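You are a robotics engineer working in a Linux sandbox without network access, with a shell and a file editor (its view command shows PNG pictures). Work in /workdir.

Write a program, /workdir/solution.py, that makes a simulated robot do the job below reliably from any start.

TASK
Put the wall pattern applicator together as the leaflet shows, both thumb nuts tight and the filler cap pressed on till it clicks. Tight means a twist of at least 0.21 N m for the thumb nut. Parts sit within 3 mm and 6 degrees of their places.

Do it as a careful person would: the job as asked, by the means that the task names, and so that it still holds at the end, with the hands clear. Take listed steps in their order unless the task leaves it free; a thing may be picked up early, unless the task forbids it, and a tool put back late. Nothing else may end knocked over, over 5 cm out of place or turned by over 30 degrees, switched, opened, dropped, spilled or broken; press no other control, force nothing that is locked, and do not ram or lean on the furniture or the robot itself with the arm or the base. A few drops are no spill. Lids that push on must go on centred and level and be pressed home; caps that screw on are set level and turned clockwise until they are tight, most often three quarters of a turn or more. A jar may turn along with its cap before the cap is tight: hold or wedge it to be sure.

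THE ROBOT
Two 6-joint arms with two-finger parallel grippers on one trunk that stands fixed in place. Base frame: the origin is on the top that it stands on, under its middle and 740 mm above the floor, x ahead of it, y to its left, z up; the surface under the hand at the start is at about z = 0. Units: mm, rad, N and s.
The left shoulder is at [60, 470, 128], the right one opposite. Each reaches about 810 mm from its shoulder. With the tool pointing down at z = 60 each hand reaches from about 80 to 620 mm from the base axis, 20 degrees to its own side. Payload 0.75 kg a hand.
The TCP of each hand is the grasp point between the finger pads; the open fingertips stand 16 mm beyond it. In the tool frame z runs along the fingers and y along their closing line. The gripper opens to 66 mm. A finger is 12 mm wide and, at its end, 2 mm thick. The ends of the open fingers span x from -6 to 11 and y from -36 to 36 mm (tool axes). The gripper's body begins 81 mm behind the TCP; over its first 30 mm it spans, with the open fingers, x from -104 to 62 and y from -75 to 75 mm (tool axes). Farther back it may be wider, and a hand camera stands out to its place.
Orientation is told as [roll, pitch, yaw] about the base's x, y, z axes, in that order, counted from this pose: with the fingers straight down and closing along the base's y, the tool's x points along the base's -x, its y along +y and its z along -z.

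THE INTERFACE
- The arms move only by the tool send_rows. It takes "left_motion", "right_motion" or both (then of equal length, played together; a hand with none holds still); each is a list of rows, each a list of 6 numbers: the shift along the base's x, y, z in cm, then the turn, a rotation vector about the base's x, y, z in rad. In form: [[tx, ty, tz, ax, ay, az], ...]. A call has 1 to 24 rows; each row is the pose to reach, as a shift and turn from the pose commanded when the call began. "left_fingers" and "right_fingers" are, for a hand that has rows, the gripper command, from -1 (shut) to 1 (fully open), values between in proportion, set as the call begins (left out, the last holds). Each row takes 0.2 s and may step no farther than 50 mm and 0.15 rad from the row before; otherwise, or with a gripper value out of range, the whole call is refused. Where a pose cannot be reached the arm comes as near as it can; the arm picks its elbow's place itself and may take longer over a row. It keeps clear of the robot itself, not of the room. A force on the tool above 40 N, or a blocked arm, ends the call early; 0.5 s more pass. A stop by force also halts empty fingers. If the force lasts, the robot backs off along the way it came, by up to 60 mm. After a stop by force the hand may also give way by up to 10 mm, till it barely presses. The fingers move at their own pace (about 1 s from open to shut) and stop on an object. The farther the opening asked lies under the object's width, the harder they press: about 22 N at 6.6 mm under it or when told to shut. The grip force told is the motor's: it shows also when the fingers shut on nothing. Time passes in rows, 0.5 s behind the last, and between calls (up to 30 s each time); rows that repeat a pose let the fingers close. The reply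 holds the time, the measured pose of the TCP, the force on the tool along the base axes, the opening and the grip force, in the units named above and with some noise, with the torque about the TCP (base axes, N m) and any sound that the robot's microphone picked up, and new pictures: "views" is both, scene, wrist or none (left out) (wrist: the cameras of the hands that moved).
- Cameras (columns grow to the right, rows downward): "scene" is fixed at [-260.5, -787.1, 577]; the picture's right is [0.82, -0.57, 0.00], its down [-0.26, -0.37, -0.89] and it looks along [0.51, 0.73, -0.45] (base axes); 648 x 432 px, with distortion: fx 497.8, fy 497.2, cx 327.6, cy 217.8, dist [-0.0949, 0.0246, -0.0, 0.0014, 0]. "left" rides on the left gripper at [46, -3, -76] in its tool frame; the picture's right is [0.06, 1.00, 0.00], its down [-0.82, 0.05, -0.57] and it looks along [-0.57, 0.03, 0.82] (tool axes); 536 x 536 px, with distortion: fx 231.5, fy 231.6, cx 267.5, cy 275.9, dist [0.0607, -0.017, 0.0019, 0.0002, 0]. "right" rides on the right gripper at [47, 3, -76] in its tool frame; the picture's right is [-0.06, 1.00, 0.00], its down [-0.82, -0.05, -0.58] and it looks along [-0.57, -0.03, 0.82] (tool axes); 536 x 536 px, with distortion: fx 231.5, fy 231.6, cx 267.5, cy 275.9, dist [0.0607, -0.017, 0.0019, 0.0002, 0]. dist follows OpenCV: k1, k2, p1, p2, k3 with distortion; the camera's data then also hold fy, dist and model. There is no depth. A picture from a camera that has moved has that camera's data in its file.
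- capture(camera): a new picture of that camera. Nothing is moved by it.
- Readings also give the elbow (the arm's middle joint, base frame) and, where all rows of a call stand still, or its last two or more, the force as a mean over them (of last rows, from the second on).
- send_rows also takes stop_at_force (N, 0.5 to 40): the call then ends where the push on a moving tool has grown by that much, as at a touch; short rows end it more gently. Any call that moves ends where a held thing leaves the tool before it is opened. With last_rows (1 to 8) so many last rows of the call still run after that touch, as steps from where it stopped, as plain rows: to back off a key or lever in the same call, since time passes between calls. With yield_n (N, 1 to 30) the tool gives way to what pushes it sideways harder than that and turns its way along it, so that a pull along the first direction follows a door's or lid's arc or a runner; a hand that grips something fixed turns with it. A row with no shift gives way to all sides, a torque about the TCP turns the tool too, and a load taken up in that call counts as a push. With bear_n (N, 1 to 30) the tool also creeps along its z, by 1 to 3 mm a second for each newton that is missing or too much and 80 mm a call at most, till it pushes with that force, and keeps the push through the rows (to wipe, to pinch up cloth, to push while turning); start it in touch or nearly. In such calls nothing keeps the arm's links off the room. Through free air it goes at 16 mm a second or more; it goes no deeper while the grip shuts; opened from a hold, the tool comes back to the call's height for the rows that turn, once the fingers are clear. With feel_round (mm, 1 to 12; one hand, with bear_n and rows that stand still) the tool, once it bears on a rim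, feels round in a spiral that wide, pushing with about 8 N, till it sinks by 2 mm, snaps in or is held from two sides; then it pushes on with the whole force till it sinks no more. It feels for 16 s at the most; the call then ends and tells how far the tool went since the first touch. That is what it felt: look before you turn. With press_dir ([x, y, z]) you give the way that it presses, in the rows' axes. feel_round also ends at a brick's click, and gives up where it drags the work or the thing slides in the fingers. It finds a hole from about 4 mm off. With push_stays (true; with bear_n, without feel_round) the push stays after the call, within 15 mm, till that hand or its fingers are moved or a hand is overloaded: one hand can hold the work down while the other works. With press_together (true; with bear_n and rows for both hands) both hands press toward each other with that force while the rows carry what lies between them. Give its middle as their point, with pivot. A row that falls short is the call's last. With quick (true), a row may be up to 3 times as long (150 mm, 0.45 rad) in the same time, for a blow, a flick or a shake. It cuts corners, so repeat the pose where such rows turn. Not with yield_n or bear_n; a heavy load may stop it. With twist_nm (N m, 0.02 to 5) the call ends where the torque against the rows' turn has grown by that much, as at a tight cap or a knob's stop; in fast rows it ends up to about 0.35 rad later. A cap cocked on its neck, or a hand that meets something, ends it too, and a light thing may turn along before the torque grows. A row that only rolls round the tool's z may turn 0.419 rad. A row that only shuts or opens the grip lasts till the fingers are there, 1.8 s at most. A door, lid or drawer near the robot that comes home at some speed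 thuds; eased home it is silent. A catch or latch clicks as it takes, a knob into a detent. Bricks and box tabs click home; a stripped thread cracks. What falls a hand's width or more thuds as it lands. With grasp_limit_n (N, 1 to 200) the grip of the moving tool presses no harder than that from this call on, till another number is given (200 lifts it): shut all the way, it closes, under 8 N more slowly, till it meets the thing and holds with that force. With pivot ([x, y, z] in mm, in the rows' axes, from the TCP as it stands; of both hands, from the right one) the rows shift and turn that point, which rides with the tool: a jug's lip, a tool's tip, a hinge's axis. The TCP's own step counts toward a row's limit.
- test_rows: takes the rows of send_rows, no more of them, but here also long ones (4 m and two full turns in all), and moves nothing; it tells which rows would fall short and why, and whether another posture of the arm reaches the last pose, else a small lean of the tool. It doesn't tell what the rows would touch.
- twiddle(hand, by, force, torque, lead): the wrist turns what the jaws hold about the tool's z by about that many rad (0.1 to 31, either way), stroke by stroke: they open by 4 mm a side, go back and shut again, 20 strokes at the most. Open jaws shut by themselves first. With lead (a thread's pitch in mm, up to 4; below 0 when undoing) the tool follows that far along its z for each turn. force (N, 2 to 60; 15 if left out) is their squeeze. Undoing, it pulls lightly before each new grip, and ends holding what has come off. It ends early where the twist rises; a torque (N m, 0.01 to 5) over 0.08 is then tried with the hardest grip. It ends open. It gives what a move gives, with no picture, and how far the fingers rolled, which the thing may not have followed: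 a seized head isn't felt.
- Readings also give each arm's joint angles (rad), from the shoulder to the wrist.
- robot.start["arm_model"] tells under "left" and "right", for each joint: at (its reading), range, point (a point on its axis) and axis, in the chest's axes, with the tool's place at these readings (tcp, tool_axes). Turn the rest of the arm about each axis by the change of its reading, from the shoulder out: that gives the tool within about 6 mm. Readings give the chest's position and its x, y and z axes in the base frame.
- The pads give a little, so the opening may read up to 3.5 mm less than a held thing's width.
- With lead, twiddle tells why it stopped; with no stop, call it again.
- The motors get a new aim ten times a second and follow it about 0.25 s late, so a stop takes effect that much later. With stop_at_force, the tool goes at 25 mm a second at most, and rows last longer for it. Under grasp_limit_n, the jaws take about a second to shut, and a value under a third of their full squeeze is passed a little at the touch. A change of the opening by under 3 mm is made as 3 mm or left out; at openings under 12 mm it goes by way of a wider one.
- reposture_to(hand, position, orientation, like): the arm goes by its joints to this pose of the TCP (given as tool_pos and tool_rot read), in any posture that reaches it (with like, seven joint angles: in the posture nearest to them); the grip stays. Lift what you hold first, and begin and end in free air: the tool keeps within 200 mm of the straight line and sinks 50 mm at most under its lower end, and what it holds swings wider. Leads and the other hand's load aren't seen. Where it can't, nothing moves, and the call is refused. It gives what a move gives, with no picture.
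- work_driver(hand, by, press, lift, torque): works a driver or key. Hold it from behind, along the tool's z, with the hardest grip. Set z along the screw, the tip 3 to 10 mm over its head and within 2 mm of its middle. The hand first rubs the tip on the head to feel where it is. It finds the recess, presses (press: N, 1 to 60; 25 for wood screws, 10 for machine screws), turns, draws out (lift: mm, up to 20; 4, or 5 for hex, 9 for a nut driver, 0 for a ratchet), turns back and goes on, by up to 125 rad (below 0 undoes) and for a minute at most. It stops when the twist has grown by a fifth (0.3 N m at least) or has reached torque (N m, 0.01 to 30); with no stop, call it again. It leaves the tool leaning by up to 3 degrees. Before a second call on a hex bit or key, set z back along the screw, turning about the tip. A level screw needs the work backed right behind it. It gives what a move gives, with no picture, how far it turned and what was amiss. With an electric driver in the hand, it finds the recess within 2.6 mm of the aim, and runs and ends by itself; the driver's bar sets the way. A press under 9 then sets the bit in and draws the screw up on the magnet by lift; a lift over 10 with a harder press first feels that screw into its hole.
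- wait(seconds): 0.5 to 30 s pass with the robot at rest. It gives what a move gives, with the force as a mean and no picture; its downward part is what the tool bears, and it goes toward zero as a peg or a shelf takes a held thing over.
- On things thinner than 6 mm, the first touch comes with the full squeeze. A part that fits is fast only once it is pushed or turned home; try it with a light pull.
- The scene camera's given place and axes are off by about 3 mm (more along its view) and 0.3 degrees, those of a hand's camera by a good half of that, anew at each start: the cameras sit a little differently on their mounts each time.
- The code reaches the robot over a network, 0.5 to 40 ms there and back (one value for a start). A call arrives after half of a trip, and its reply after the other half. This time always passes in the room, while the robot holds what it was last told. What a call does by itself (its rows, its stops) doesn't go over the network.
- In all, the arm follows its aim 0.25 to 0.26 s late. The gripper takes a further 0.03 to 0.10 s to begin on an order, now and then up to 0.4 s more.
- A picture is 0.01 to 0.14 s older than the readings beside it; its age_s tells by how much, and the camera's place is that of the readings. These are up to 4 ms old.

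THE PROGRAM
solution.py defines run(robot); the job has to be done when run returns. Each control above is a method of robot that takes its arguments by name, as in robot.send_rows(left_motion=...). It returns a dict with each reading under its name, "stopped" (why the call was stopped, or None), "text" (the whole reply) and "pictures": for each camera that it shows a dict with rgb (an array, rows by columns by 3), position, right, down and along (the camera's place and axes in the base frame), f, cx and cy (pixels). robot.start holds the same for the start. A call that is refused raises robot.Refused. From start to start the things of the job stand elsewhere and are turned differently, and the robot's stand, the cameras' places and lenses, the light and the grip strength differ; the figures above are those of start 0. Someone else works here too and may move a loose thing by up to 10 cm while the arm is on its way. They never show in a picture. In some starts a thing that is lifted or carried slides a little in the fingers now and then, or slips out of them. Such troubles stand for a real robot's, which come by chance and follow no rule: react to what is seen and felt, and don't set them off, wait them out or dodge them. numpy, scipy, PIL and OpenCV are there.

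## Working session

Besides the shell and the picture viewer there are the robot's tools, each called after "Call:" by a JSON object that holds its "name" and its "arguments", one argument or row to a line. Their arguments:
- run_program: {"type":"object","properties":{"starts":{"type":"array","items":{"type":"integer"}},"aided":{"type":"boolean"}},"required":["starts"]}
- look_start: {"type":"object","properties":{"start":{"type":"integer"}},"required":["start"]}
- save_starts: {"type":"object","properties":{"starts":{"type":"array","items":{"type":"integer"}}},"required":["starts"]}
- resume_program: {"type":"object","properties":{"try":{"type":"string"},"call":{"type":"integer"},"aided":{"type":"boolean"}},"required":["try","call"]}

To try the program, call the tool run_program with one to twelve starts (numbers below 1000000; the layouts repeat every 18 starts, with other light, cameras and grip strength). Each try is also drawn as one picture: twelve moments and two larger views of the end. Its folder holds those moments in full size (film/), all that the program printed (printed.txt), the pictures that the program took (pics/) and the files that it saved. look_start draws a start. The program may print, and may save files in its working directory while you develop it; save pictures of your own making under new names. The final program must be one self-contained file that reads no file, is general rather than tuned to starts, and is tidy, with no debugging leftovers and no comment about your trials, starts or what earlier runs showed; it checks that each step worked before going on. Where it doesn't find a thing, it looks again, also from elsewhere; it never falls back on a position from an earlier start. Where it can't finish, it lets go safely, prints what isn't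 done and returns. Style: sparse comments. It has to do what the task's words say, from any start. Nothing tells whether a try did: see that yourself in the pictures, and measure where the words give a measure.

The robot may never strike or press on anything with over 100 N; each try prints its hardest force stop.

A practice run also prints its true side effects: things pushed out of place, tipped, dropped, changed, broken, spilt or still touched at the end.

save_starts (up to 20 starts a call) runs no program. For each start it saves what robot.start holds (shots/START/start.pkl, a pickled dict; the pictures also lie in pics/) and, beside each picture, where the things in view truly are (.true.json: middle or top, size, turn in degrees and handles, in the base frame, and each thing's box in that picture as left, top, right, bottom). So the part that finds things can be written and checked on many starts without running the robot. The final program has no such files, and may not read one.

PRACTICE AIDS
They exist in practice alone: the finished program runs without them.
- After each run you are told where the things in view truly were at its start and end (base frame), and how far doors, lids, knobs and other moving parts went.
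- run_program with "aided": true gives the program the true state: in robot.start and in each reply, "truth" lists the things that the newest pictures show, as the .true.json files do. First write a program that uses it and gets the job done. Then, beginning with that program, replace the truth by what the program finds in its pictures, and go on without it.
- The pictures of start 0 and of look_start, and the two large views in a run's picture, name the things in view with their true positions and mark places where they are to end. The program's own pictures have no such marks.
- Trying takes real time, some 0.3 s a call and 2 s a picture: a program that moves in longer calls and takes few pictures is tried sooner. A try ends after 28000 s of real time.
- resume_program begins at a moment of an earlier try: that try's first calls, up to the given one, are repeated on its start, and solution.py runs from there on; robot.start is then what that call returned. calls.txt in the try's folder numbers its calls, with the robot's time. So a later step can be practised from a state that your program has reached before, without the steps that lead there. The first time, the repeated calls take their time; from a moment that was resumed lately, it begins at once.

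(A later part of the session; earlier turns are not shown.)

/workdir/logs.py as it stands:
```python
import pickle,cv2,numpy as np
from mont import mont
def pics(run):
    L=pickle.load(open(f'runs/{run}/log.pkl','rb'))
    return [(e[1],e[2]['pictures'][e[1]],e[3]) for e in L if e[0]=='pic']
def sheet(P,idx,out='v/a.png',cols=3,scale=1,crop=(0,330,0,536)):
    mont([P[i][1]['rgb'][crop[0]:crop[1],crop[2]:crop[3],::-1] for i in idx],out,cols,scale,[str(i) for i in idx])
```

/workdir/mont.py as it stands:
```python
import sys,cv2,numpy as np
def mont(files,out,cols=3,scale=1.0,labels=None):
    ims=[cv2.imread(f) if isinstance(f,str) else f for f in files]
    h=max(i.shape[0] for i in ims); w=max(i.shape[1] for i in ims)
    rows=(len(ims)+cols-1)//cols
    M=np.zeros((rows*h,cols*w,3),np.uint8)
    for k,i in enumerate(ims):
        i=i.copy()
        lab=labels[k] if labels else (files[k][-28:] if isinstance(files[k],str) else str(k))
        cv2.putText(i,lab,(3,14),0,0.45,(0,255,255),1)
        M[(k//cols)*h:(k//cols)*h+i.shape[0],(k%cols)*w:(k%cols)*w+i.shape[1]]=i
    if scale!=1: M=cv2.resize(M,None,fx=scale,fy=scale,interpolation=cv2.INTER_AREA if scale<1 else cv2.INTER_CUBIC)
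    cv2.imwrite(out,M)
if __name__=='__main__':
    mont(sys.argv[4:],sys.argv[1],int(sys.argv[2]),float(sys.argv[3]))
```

View /workdir/v/a.png

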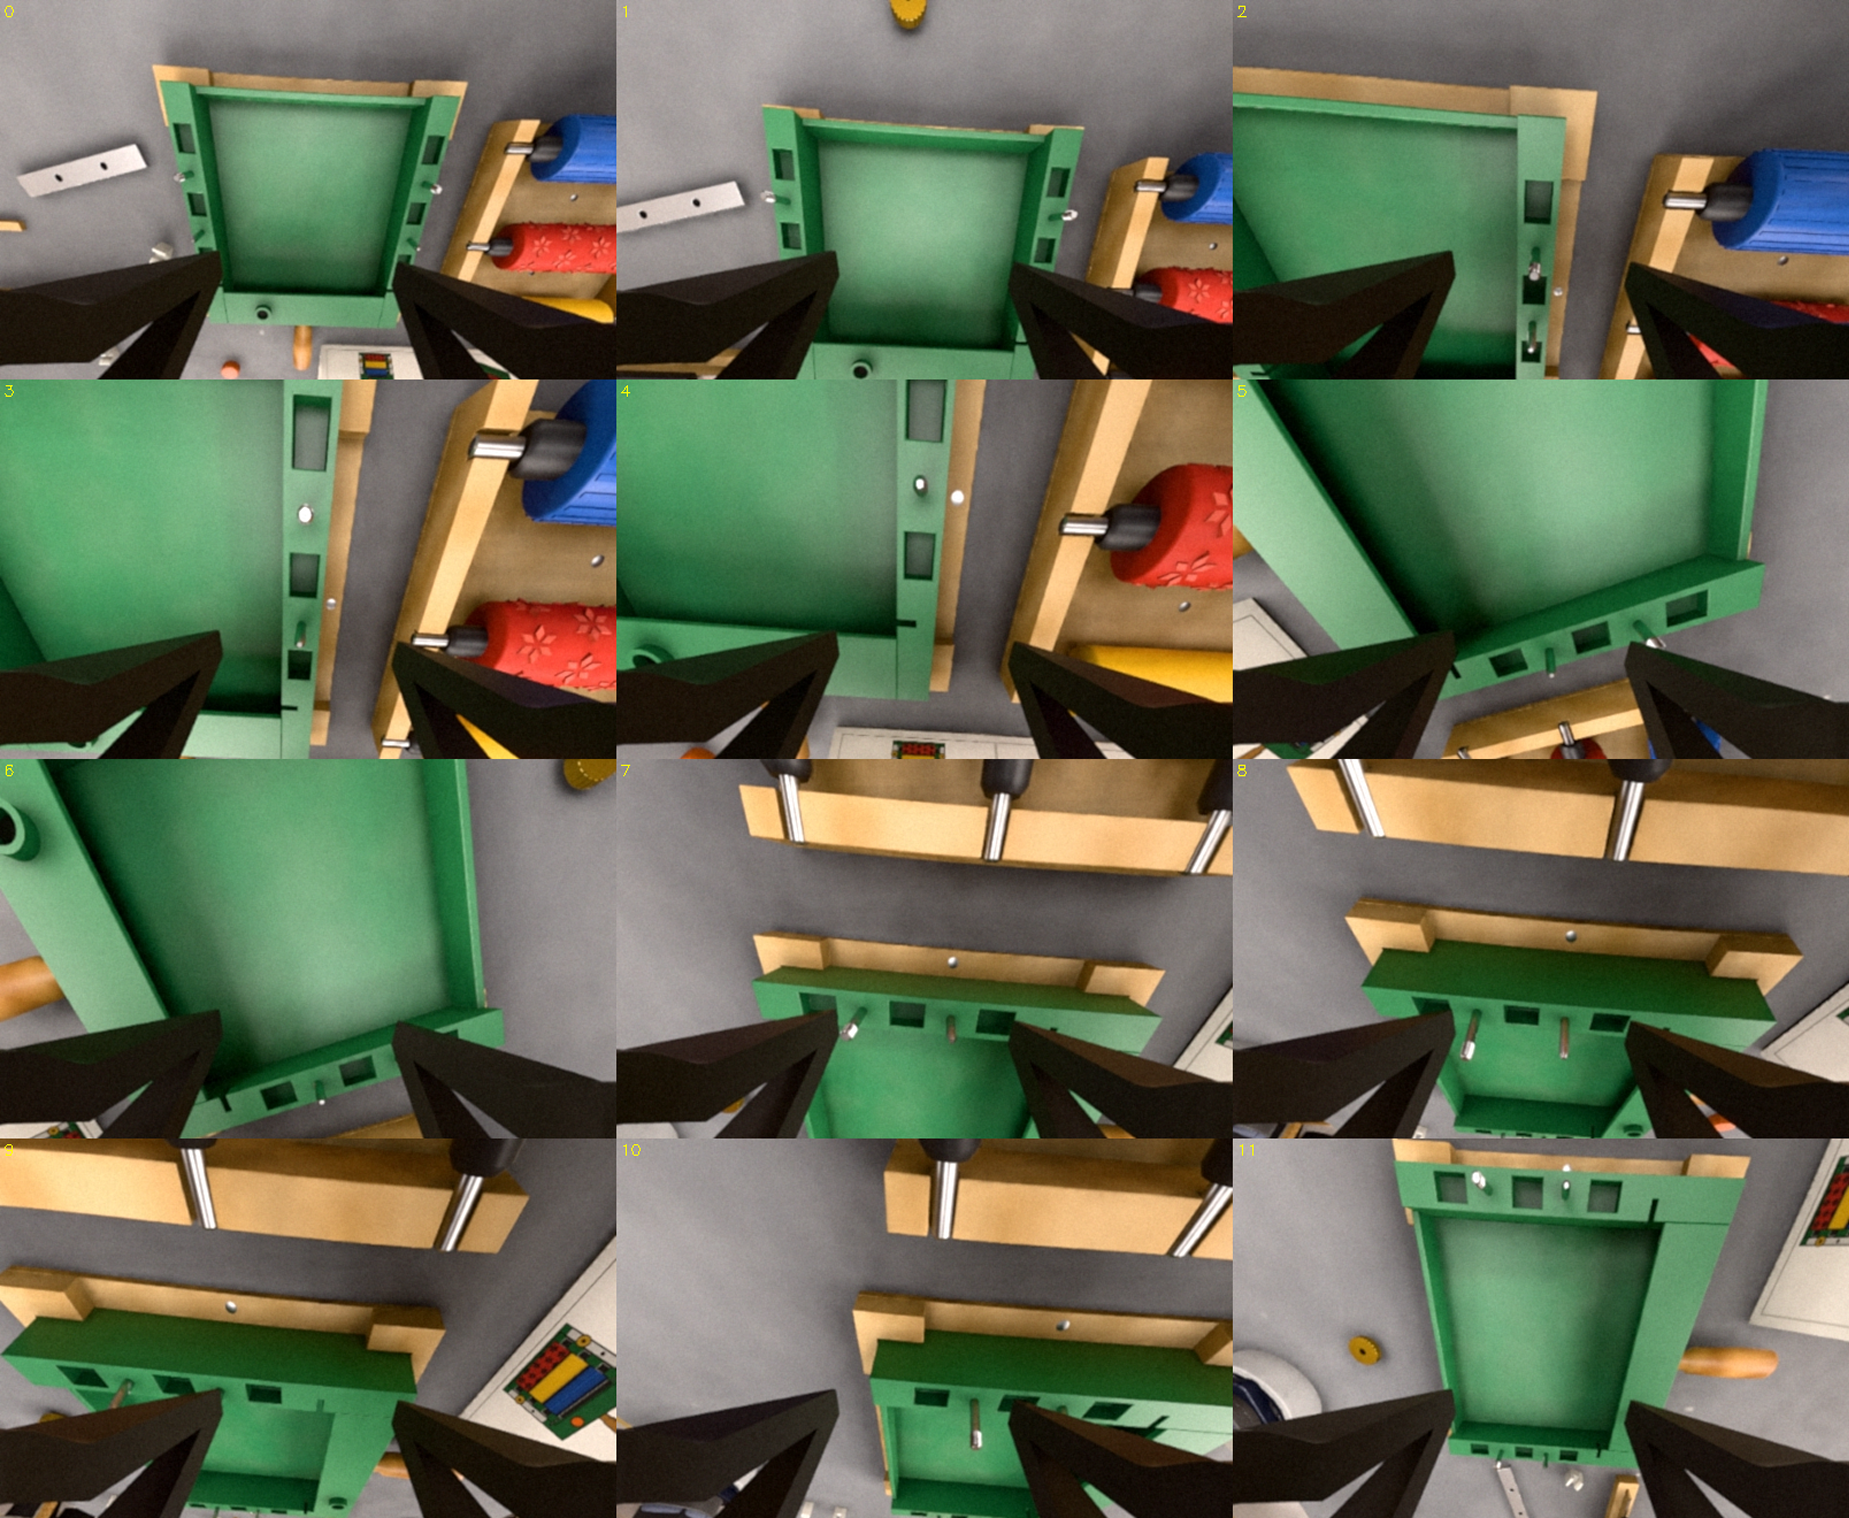

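View /workdir/v/b.png

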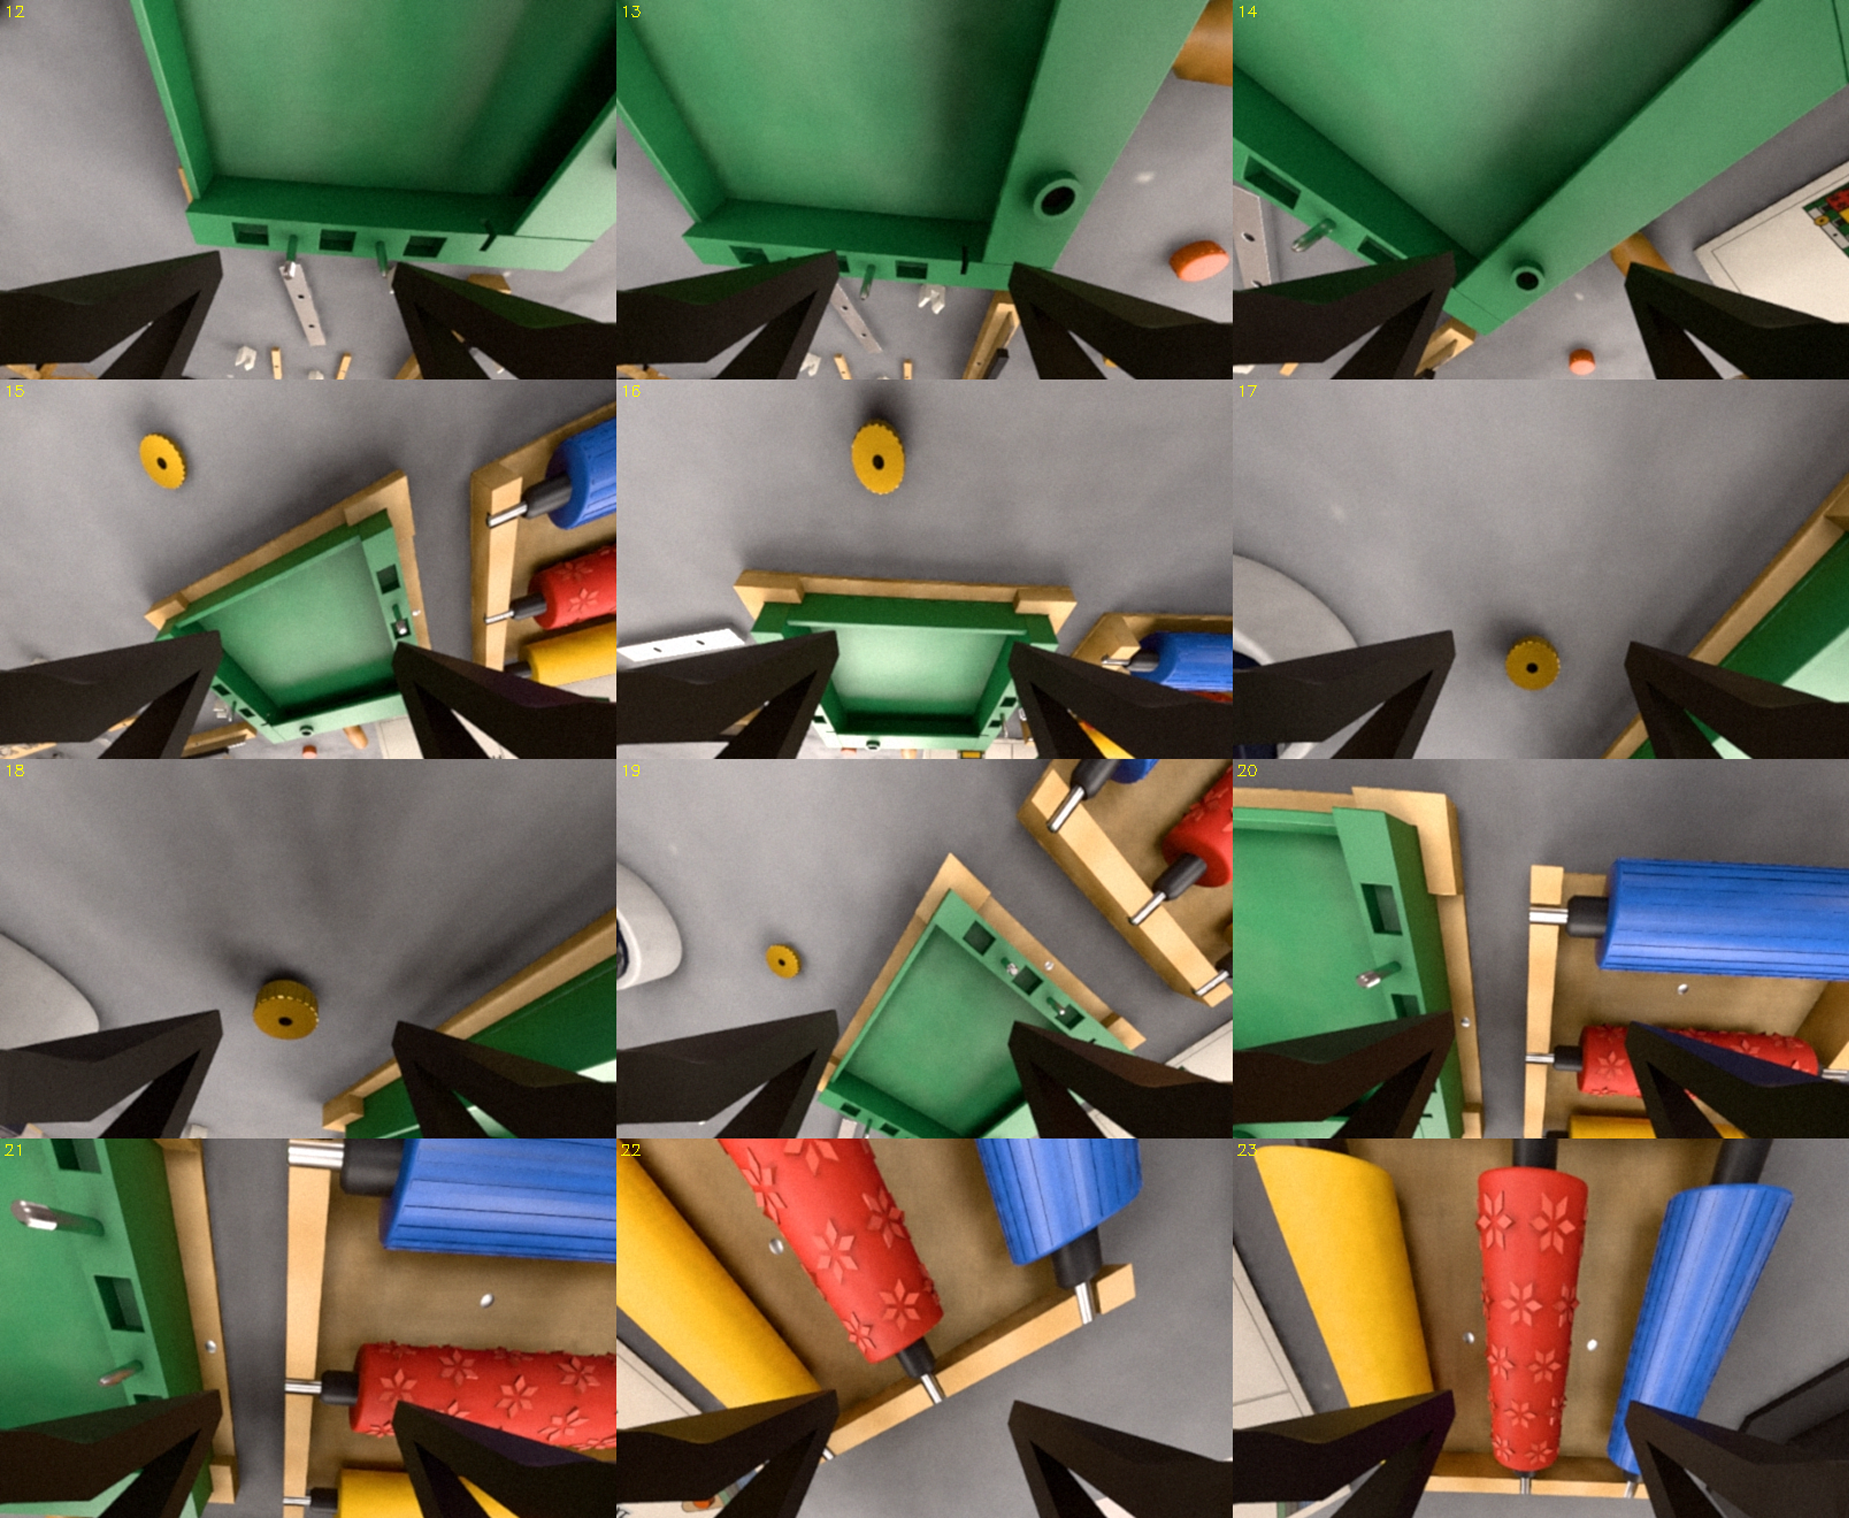

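View /workdir/v/c.png

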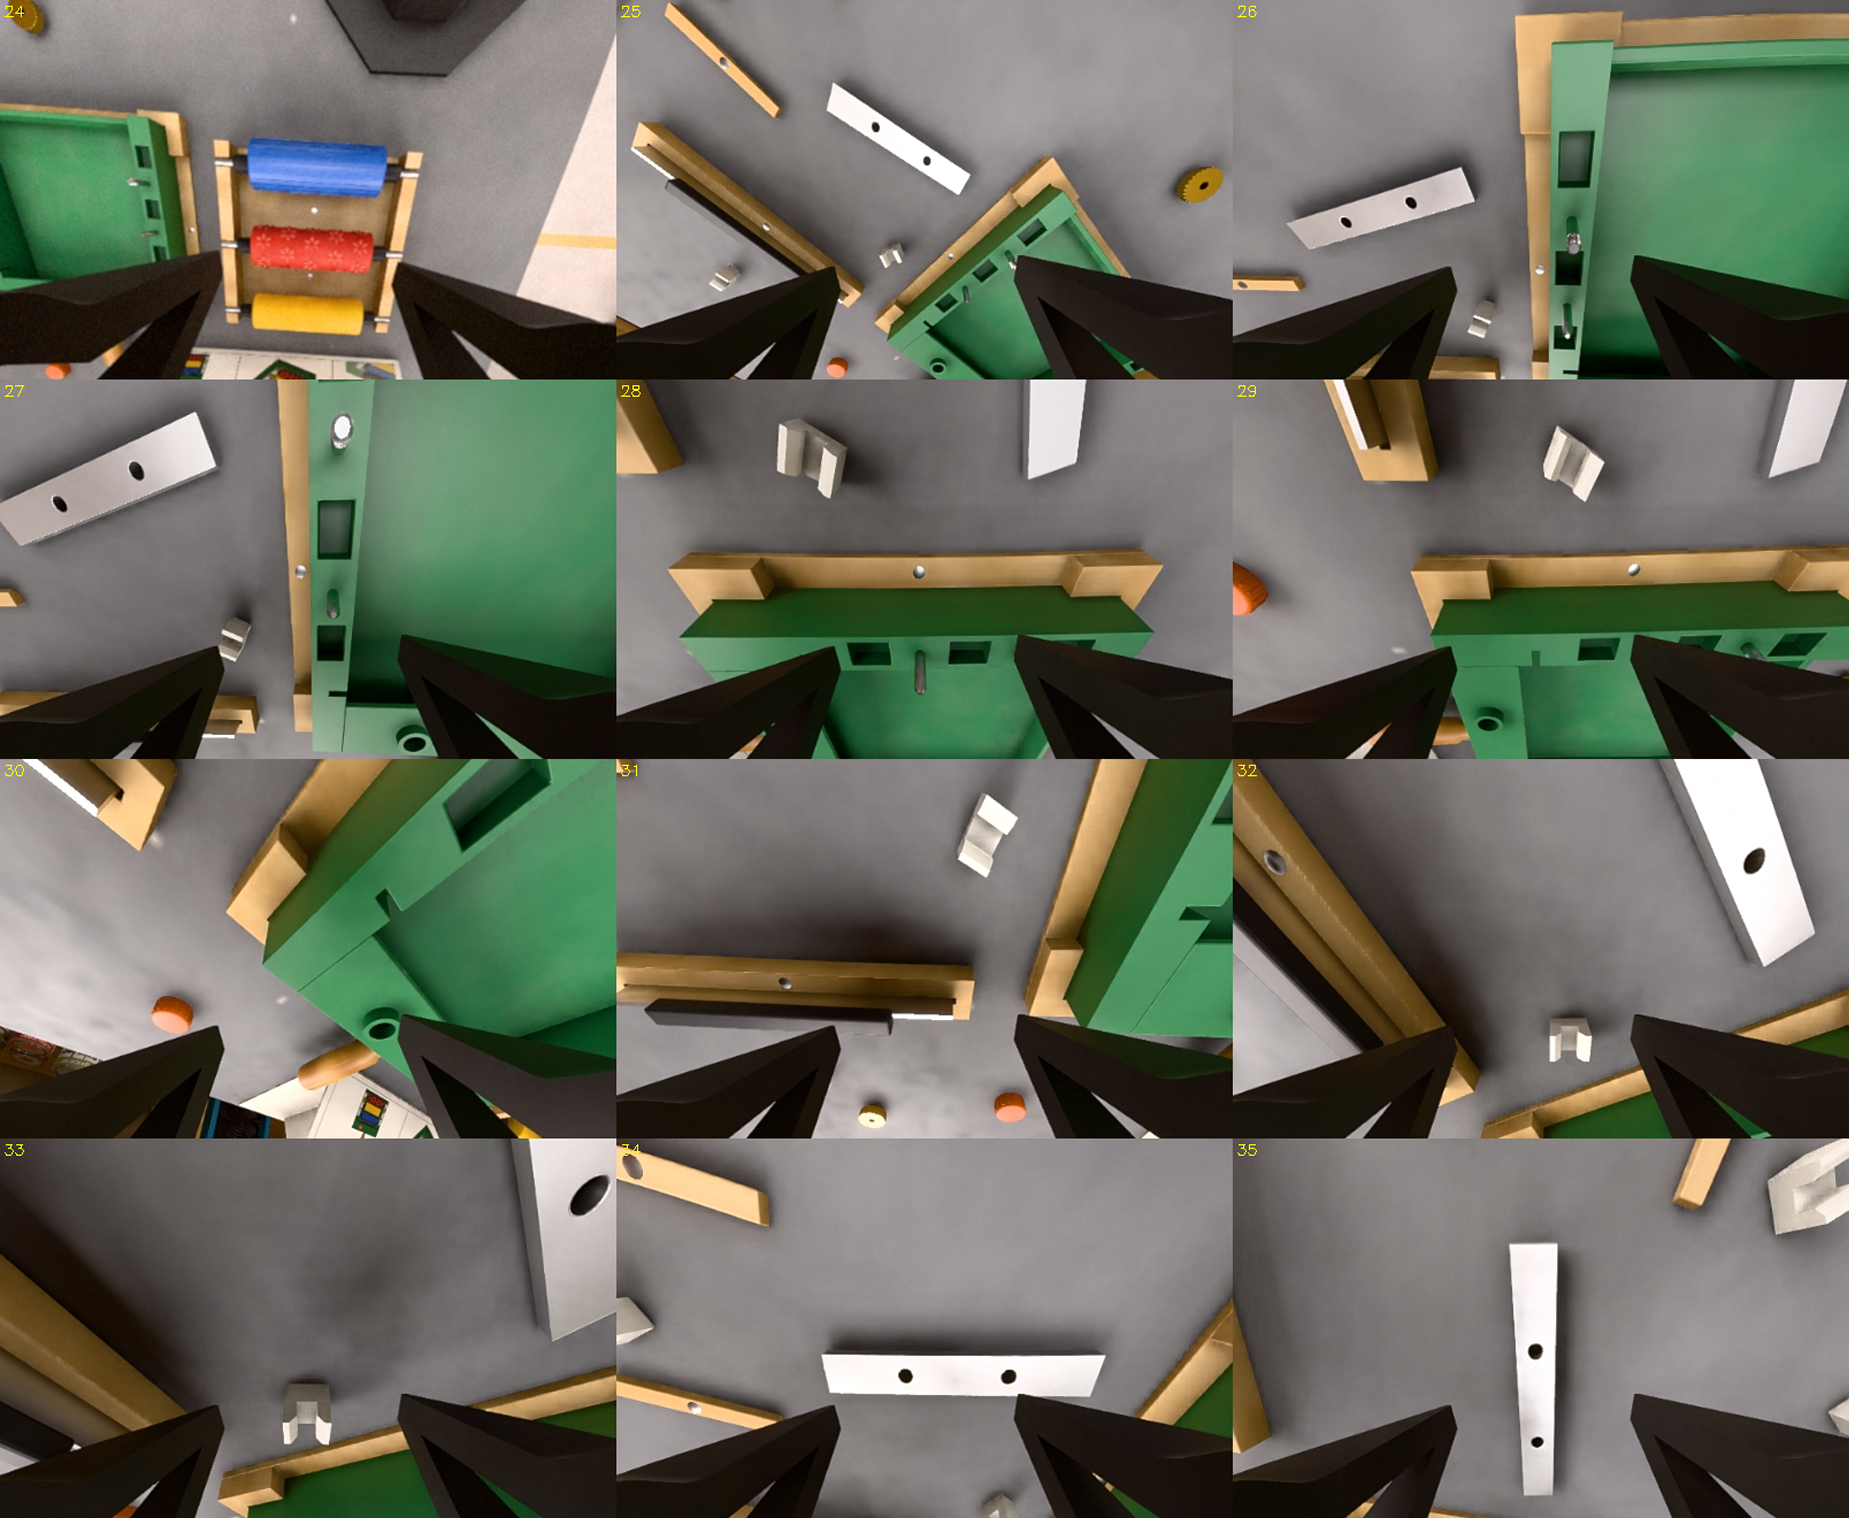

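View /workdir/v/d.png

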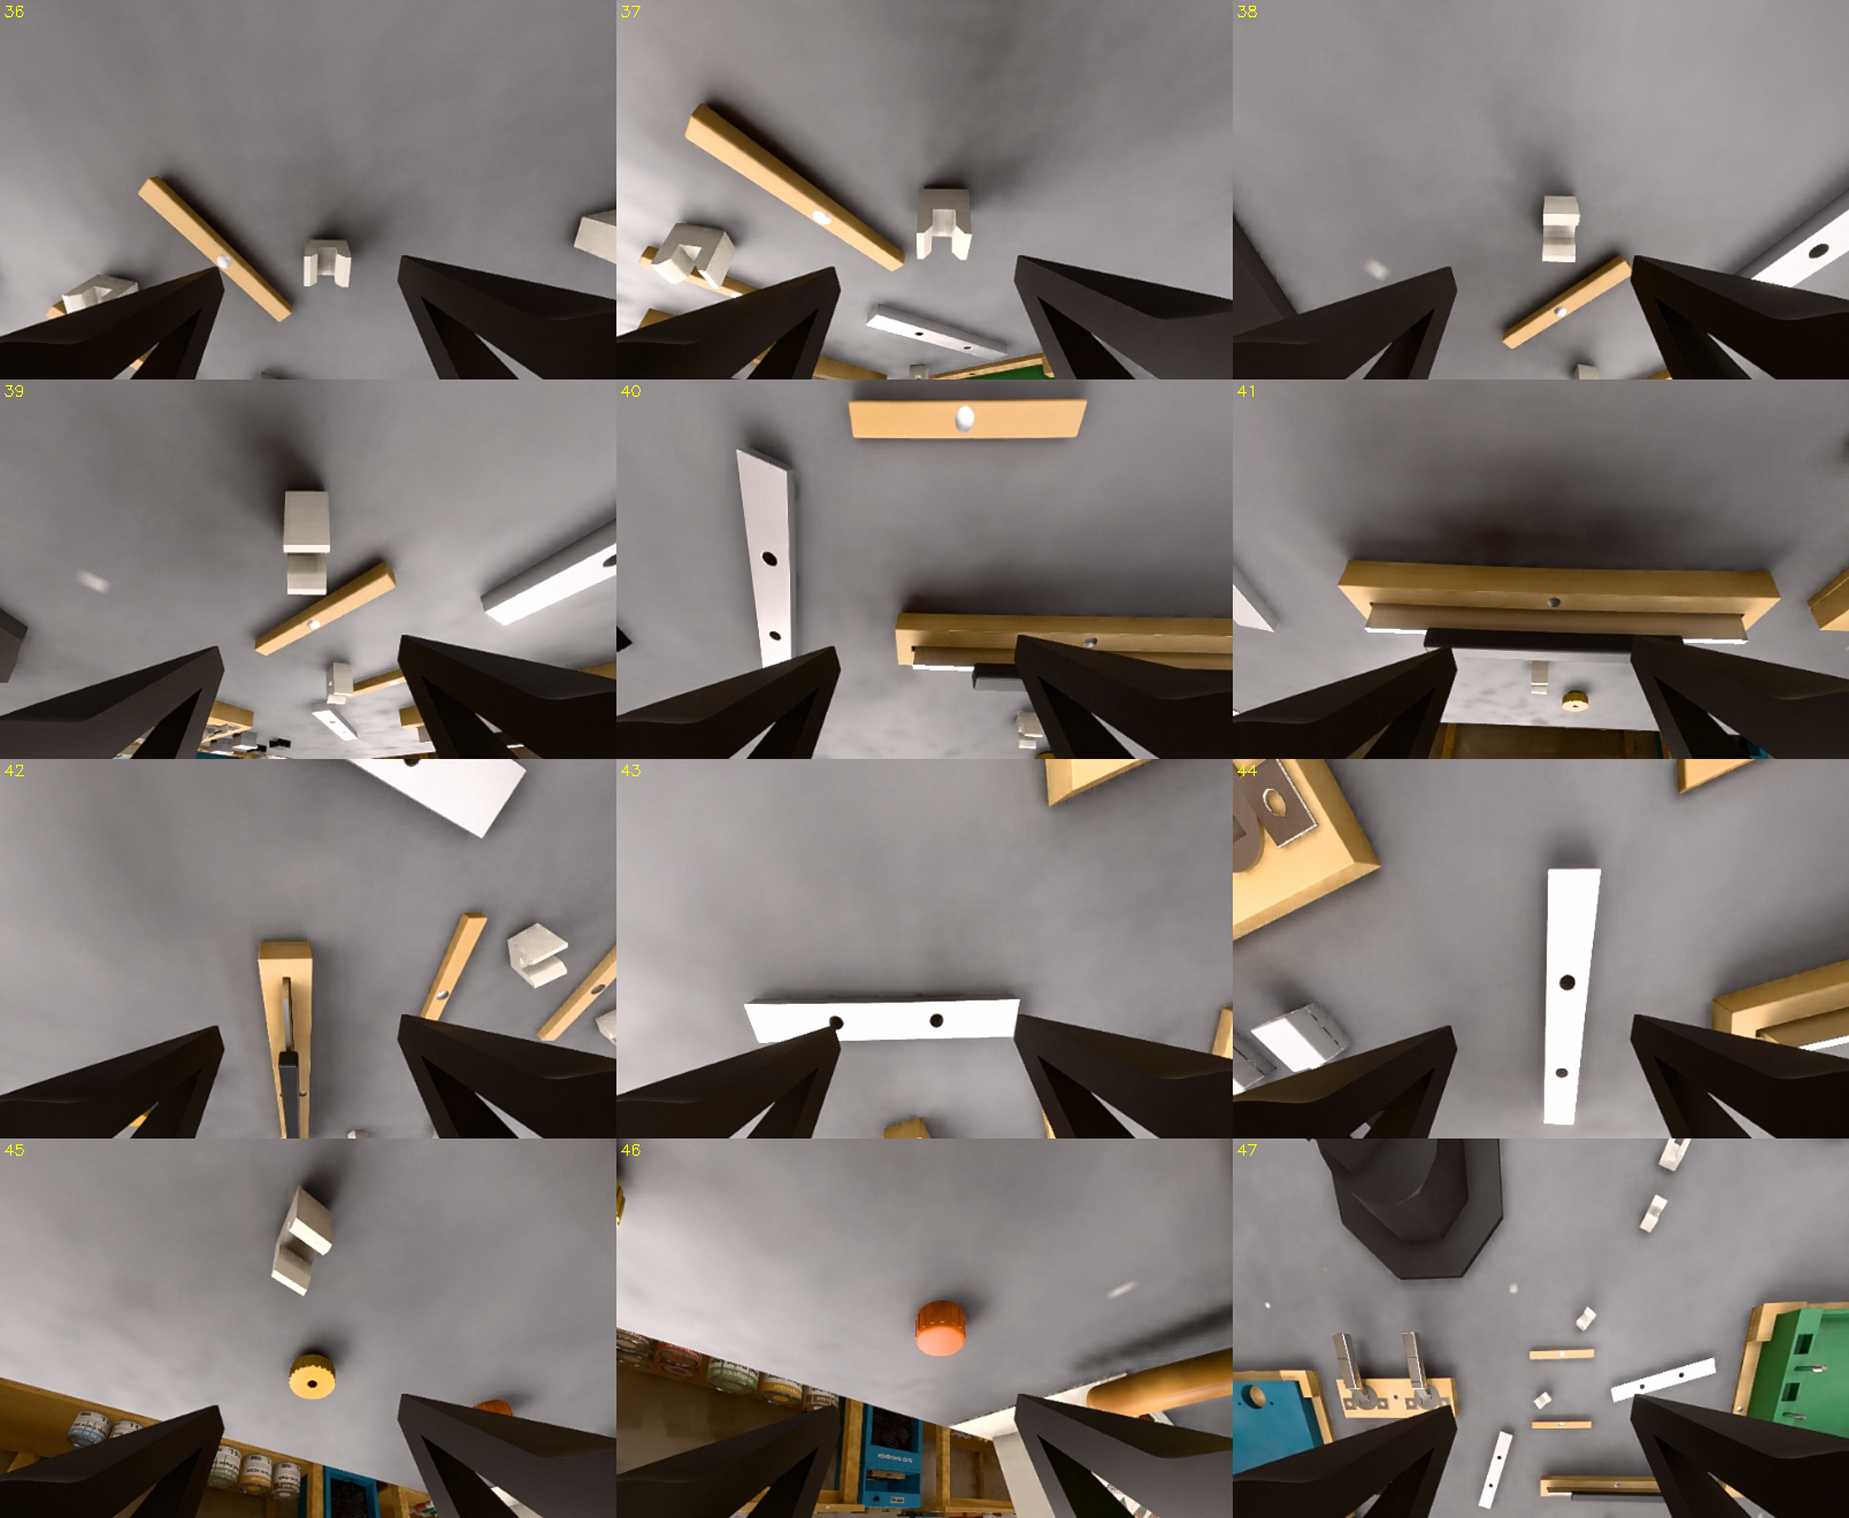

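```bash
cd /workdir
cat > m0.py <<'E'
from base0 import *
from logs import *
from scipy.optimize import least_squares
P=pics('004_start0')
def K(c): return np.array([[c['f'],0,c['cx']],[0,c['fy'],c['cy']],[0,0,1]])
def proj(c,X,d):
    R=Rot.from_rotvec(d[3:]).as_matrix()@np.array([c['right'],c['down'],c['along']]).T
    Y=(np.array(X,float)-c['position']-d[:3])@R
    return cv2.projectPoints(Y,np.zeros(3),np.zeros(3),K(c),c['dist'])[0][:,0]
def pts(g):
    L,H,p1,p2,p3,yc,dk,wi=g
    x=227
    return {0:[((x,-38,H),(161,82)),((x,198,H),(461,96)),((x+L,198,H),(396,328)),((p1,80-yc,H),(183,138)),((p2,80-yc,H),(196,204)),((p1,80+yc,H),(434,151)),((p2,80+yc,H),(418,212)),((dk,80-wi,H),(225,292)),((dk,80+wi,H),(388,297)),((x,80-wi,H),(191,83))],
    11:[((x,198,H),(1396,1161)),((x+L,198,H),(1743,1178)),((x,-38,H),(1452,1454)),((p1,80+yc,H),(1452,1188)),((p2,80+yc,H),(1527,1193)),((p3,80+yc,H),(1604,1197)),((dk,80+wi,H),(1665,1222)),((p1,80-yc,H),(1479,1449)),((p2,80-yc,H),(1524,1452)),((p3,80-yc,H),(1568,1455))],
    8:[((x,198,H),(1363,986)),((x+L,198,H),(1774,1019)),((p2,80+yc,H),(1521,1016)),((p3,80+yc,H),(1608,1023))]}
def res(v):
    r=[]
    for k,(i,l) in enumerate(pts(v[:8]).items()):
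        d=v[8+6*k:14+6*k]
        uv=(np.array([a[1] for a in l])-[616.4*(i%3),379.5*(i//3)])/1.15
        r+=list((proj(P[i][1],[a[0] for a in l],d)-uv).ravel())+list(d[:3]/5)+list(d[3:]/.1)
    return r
s=least_squares(res,[236,50,270,325,380,105,430,94]+[0]*18);print(s.x[:8],s.x[8:].reshape(3,6),np.std(s.fun))
c=P[11][1];d=s.x[14:20]
ims=[]
for i,d in((11,s.x[14:20]),(0,s.x[8:14])):
    c=P[i][1];xs=np.arange(200,560,.4);ys=np.arange(220,-60,-.4);X,Y=np.meshgrid(xs,ys)
    uv=proj(c,np.c_[X.ravel(),Y.ravel(),np.full(X.size,s.x[1])],d).reshape(*X.shape,2).astype('f4')
    im=cv2.remap(c['rgb'][:,:,::-1],uv,None,cv2.INTER_CUBIC)
    for x in range(200,560,10): cv2.line(im,(int((x-200)/.4),0),(int((x-200)/.4),12 if x%50 else 25),(0,0,255))
    for y in range(220,-60,-10): cv2.line(im,(0,int((220-y)/.4)),(12 if y%50 else 25,int((220-y)/.4)),(0,0,255))
    ims.append(im)
mont(ims,'v/a.png',2)
E
python3 m0.py
```

```text
[224.72  52.16 262.07 313.28 365.22 107.25 409.21  95.79] [[ 2.8   0.31 -0.88 -0.    0.03 -0.02]
 [-0.06  1.76 -1.37 -0.01  0.02 -0.01]
 [-0.36 -1.08  2.25  0.01  0.01 -0.  ]] 0.5683793237063546
```

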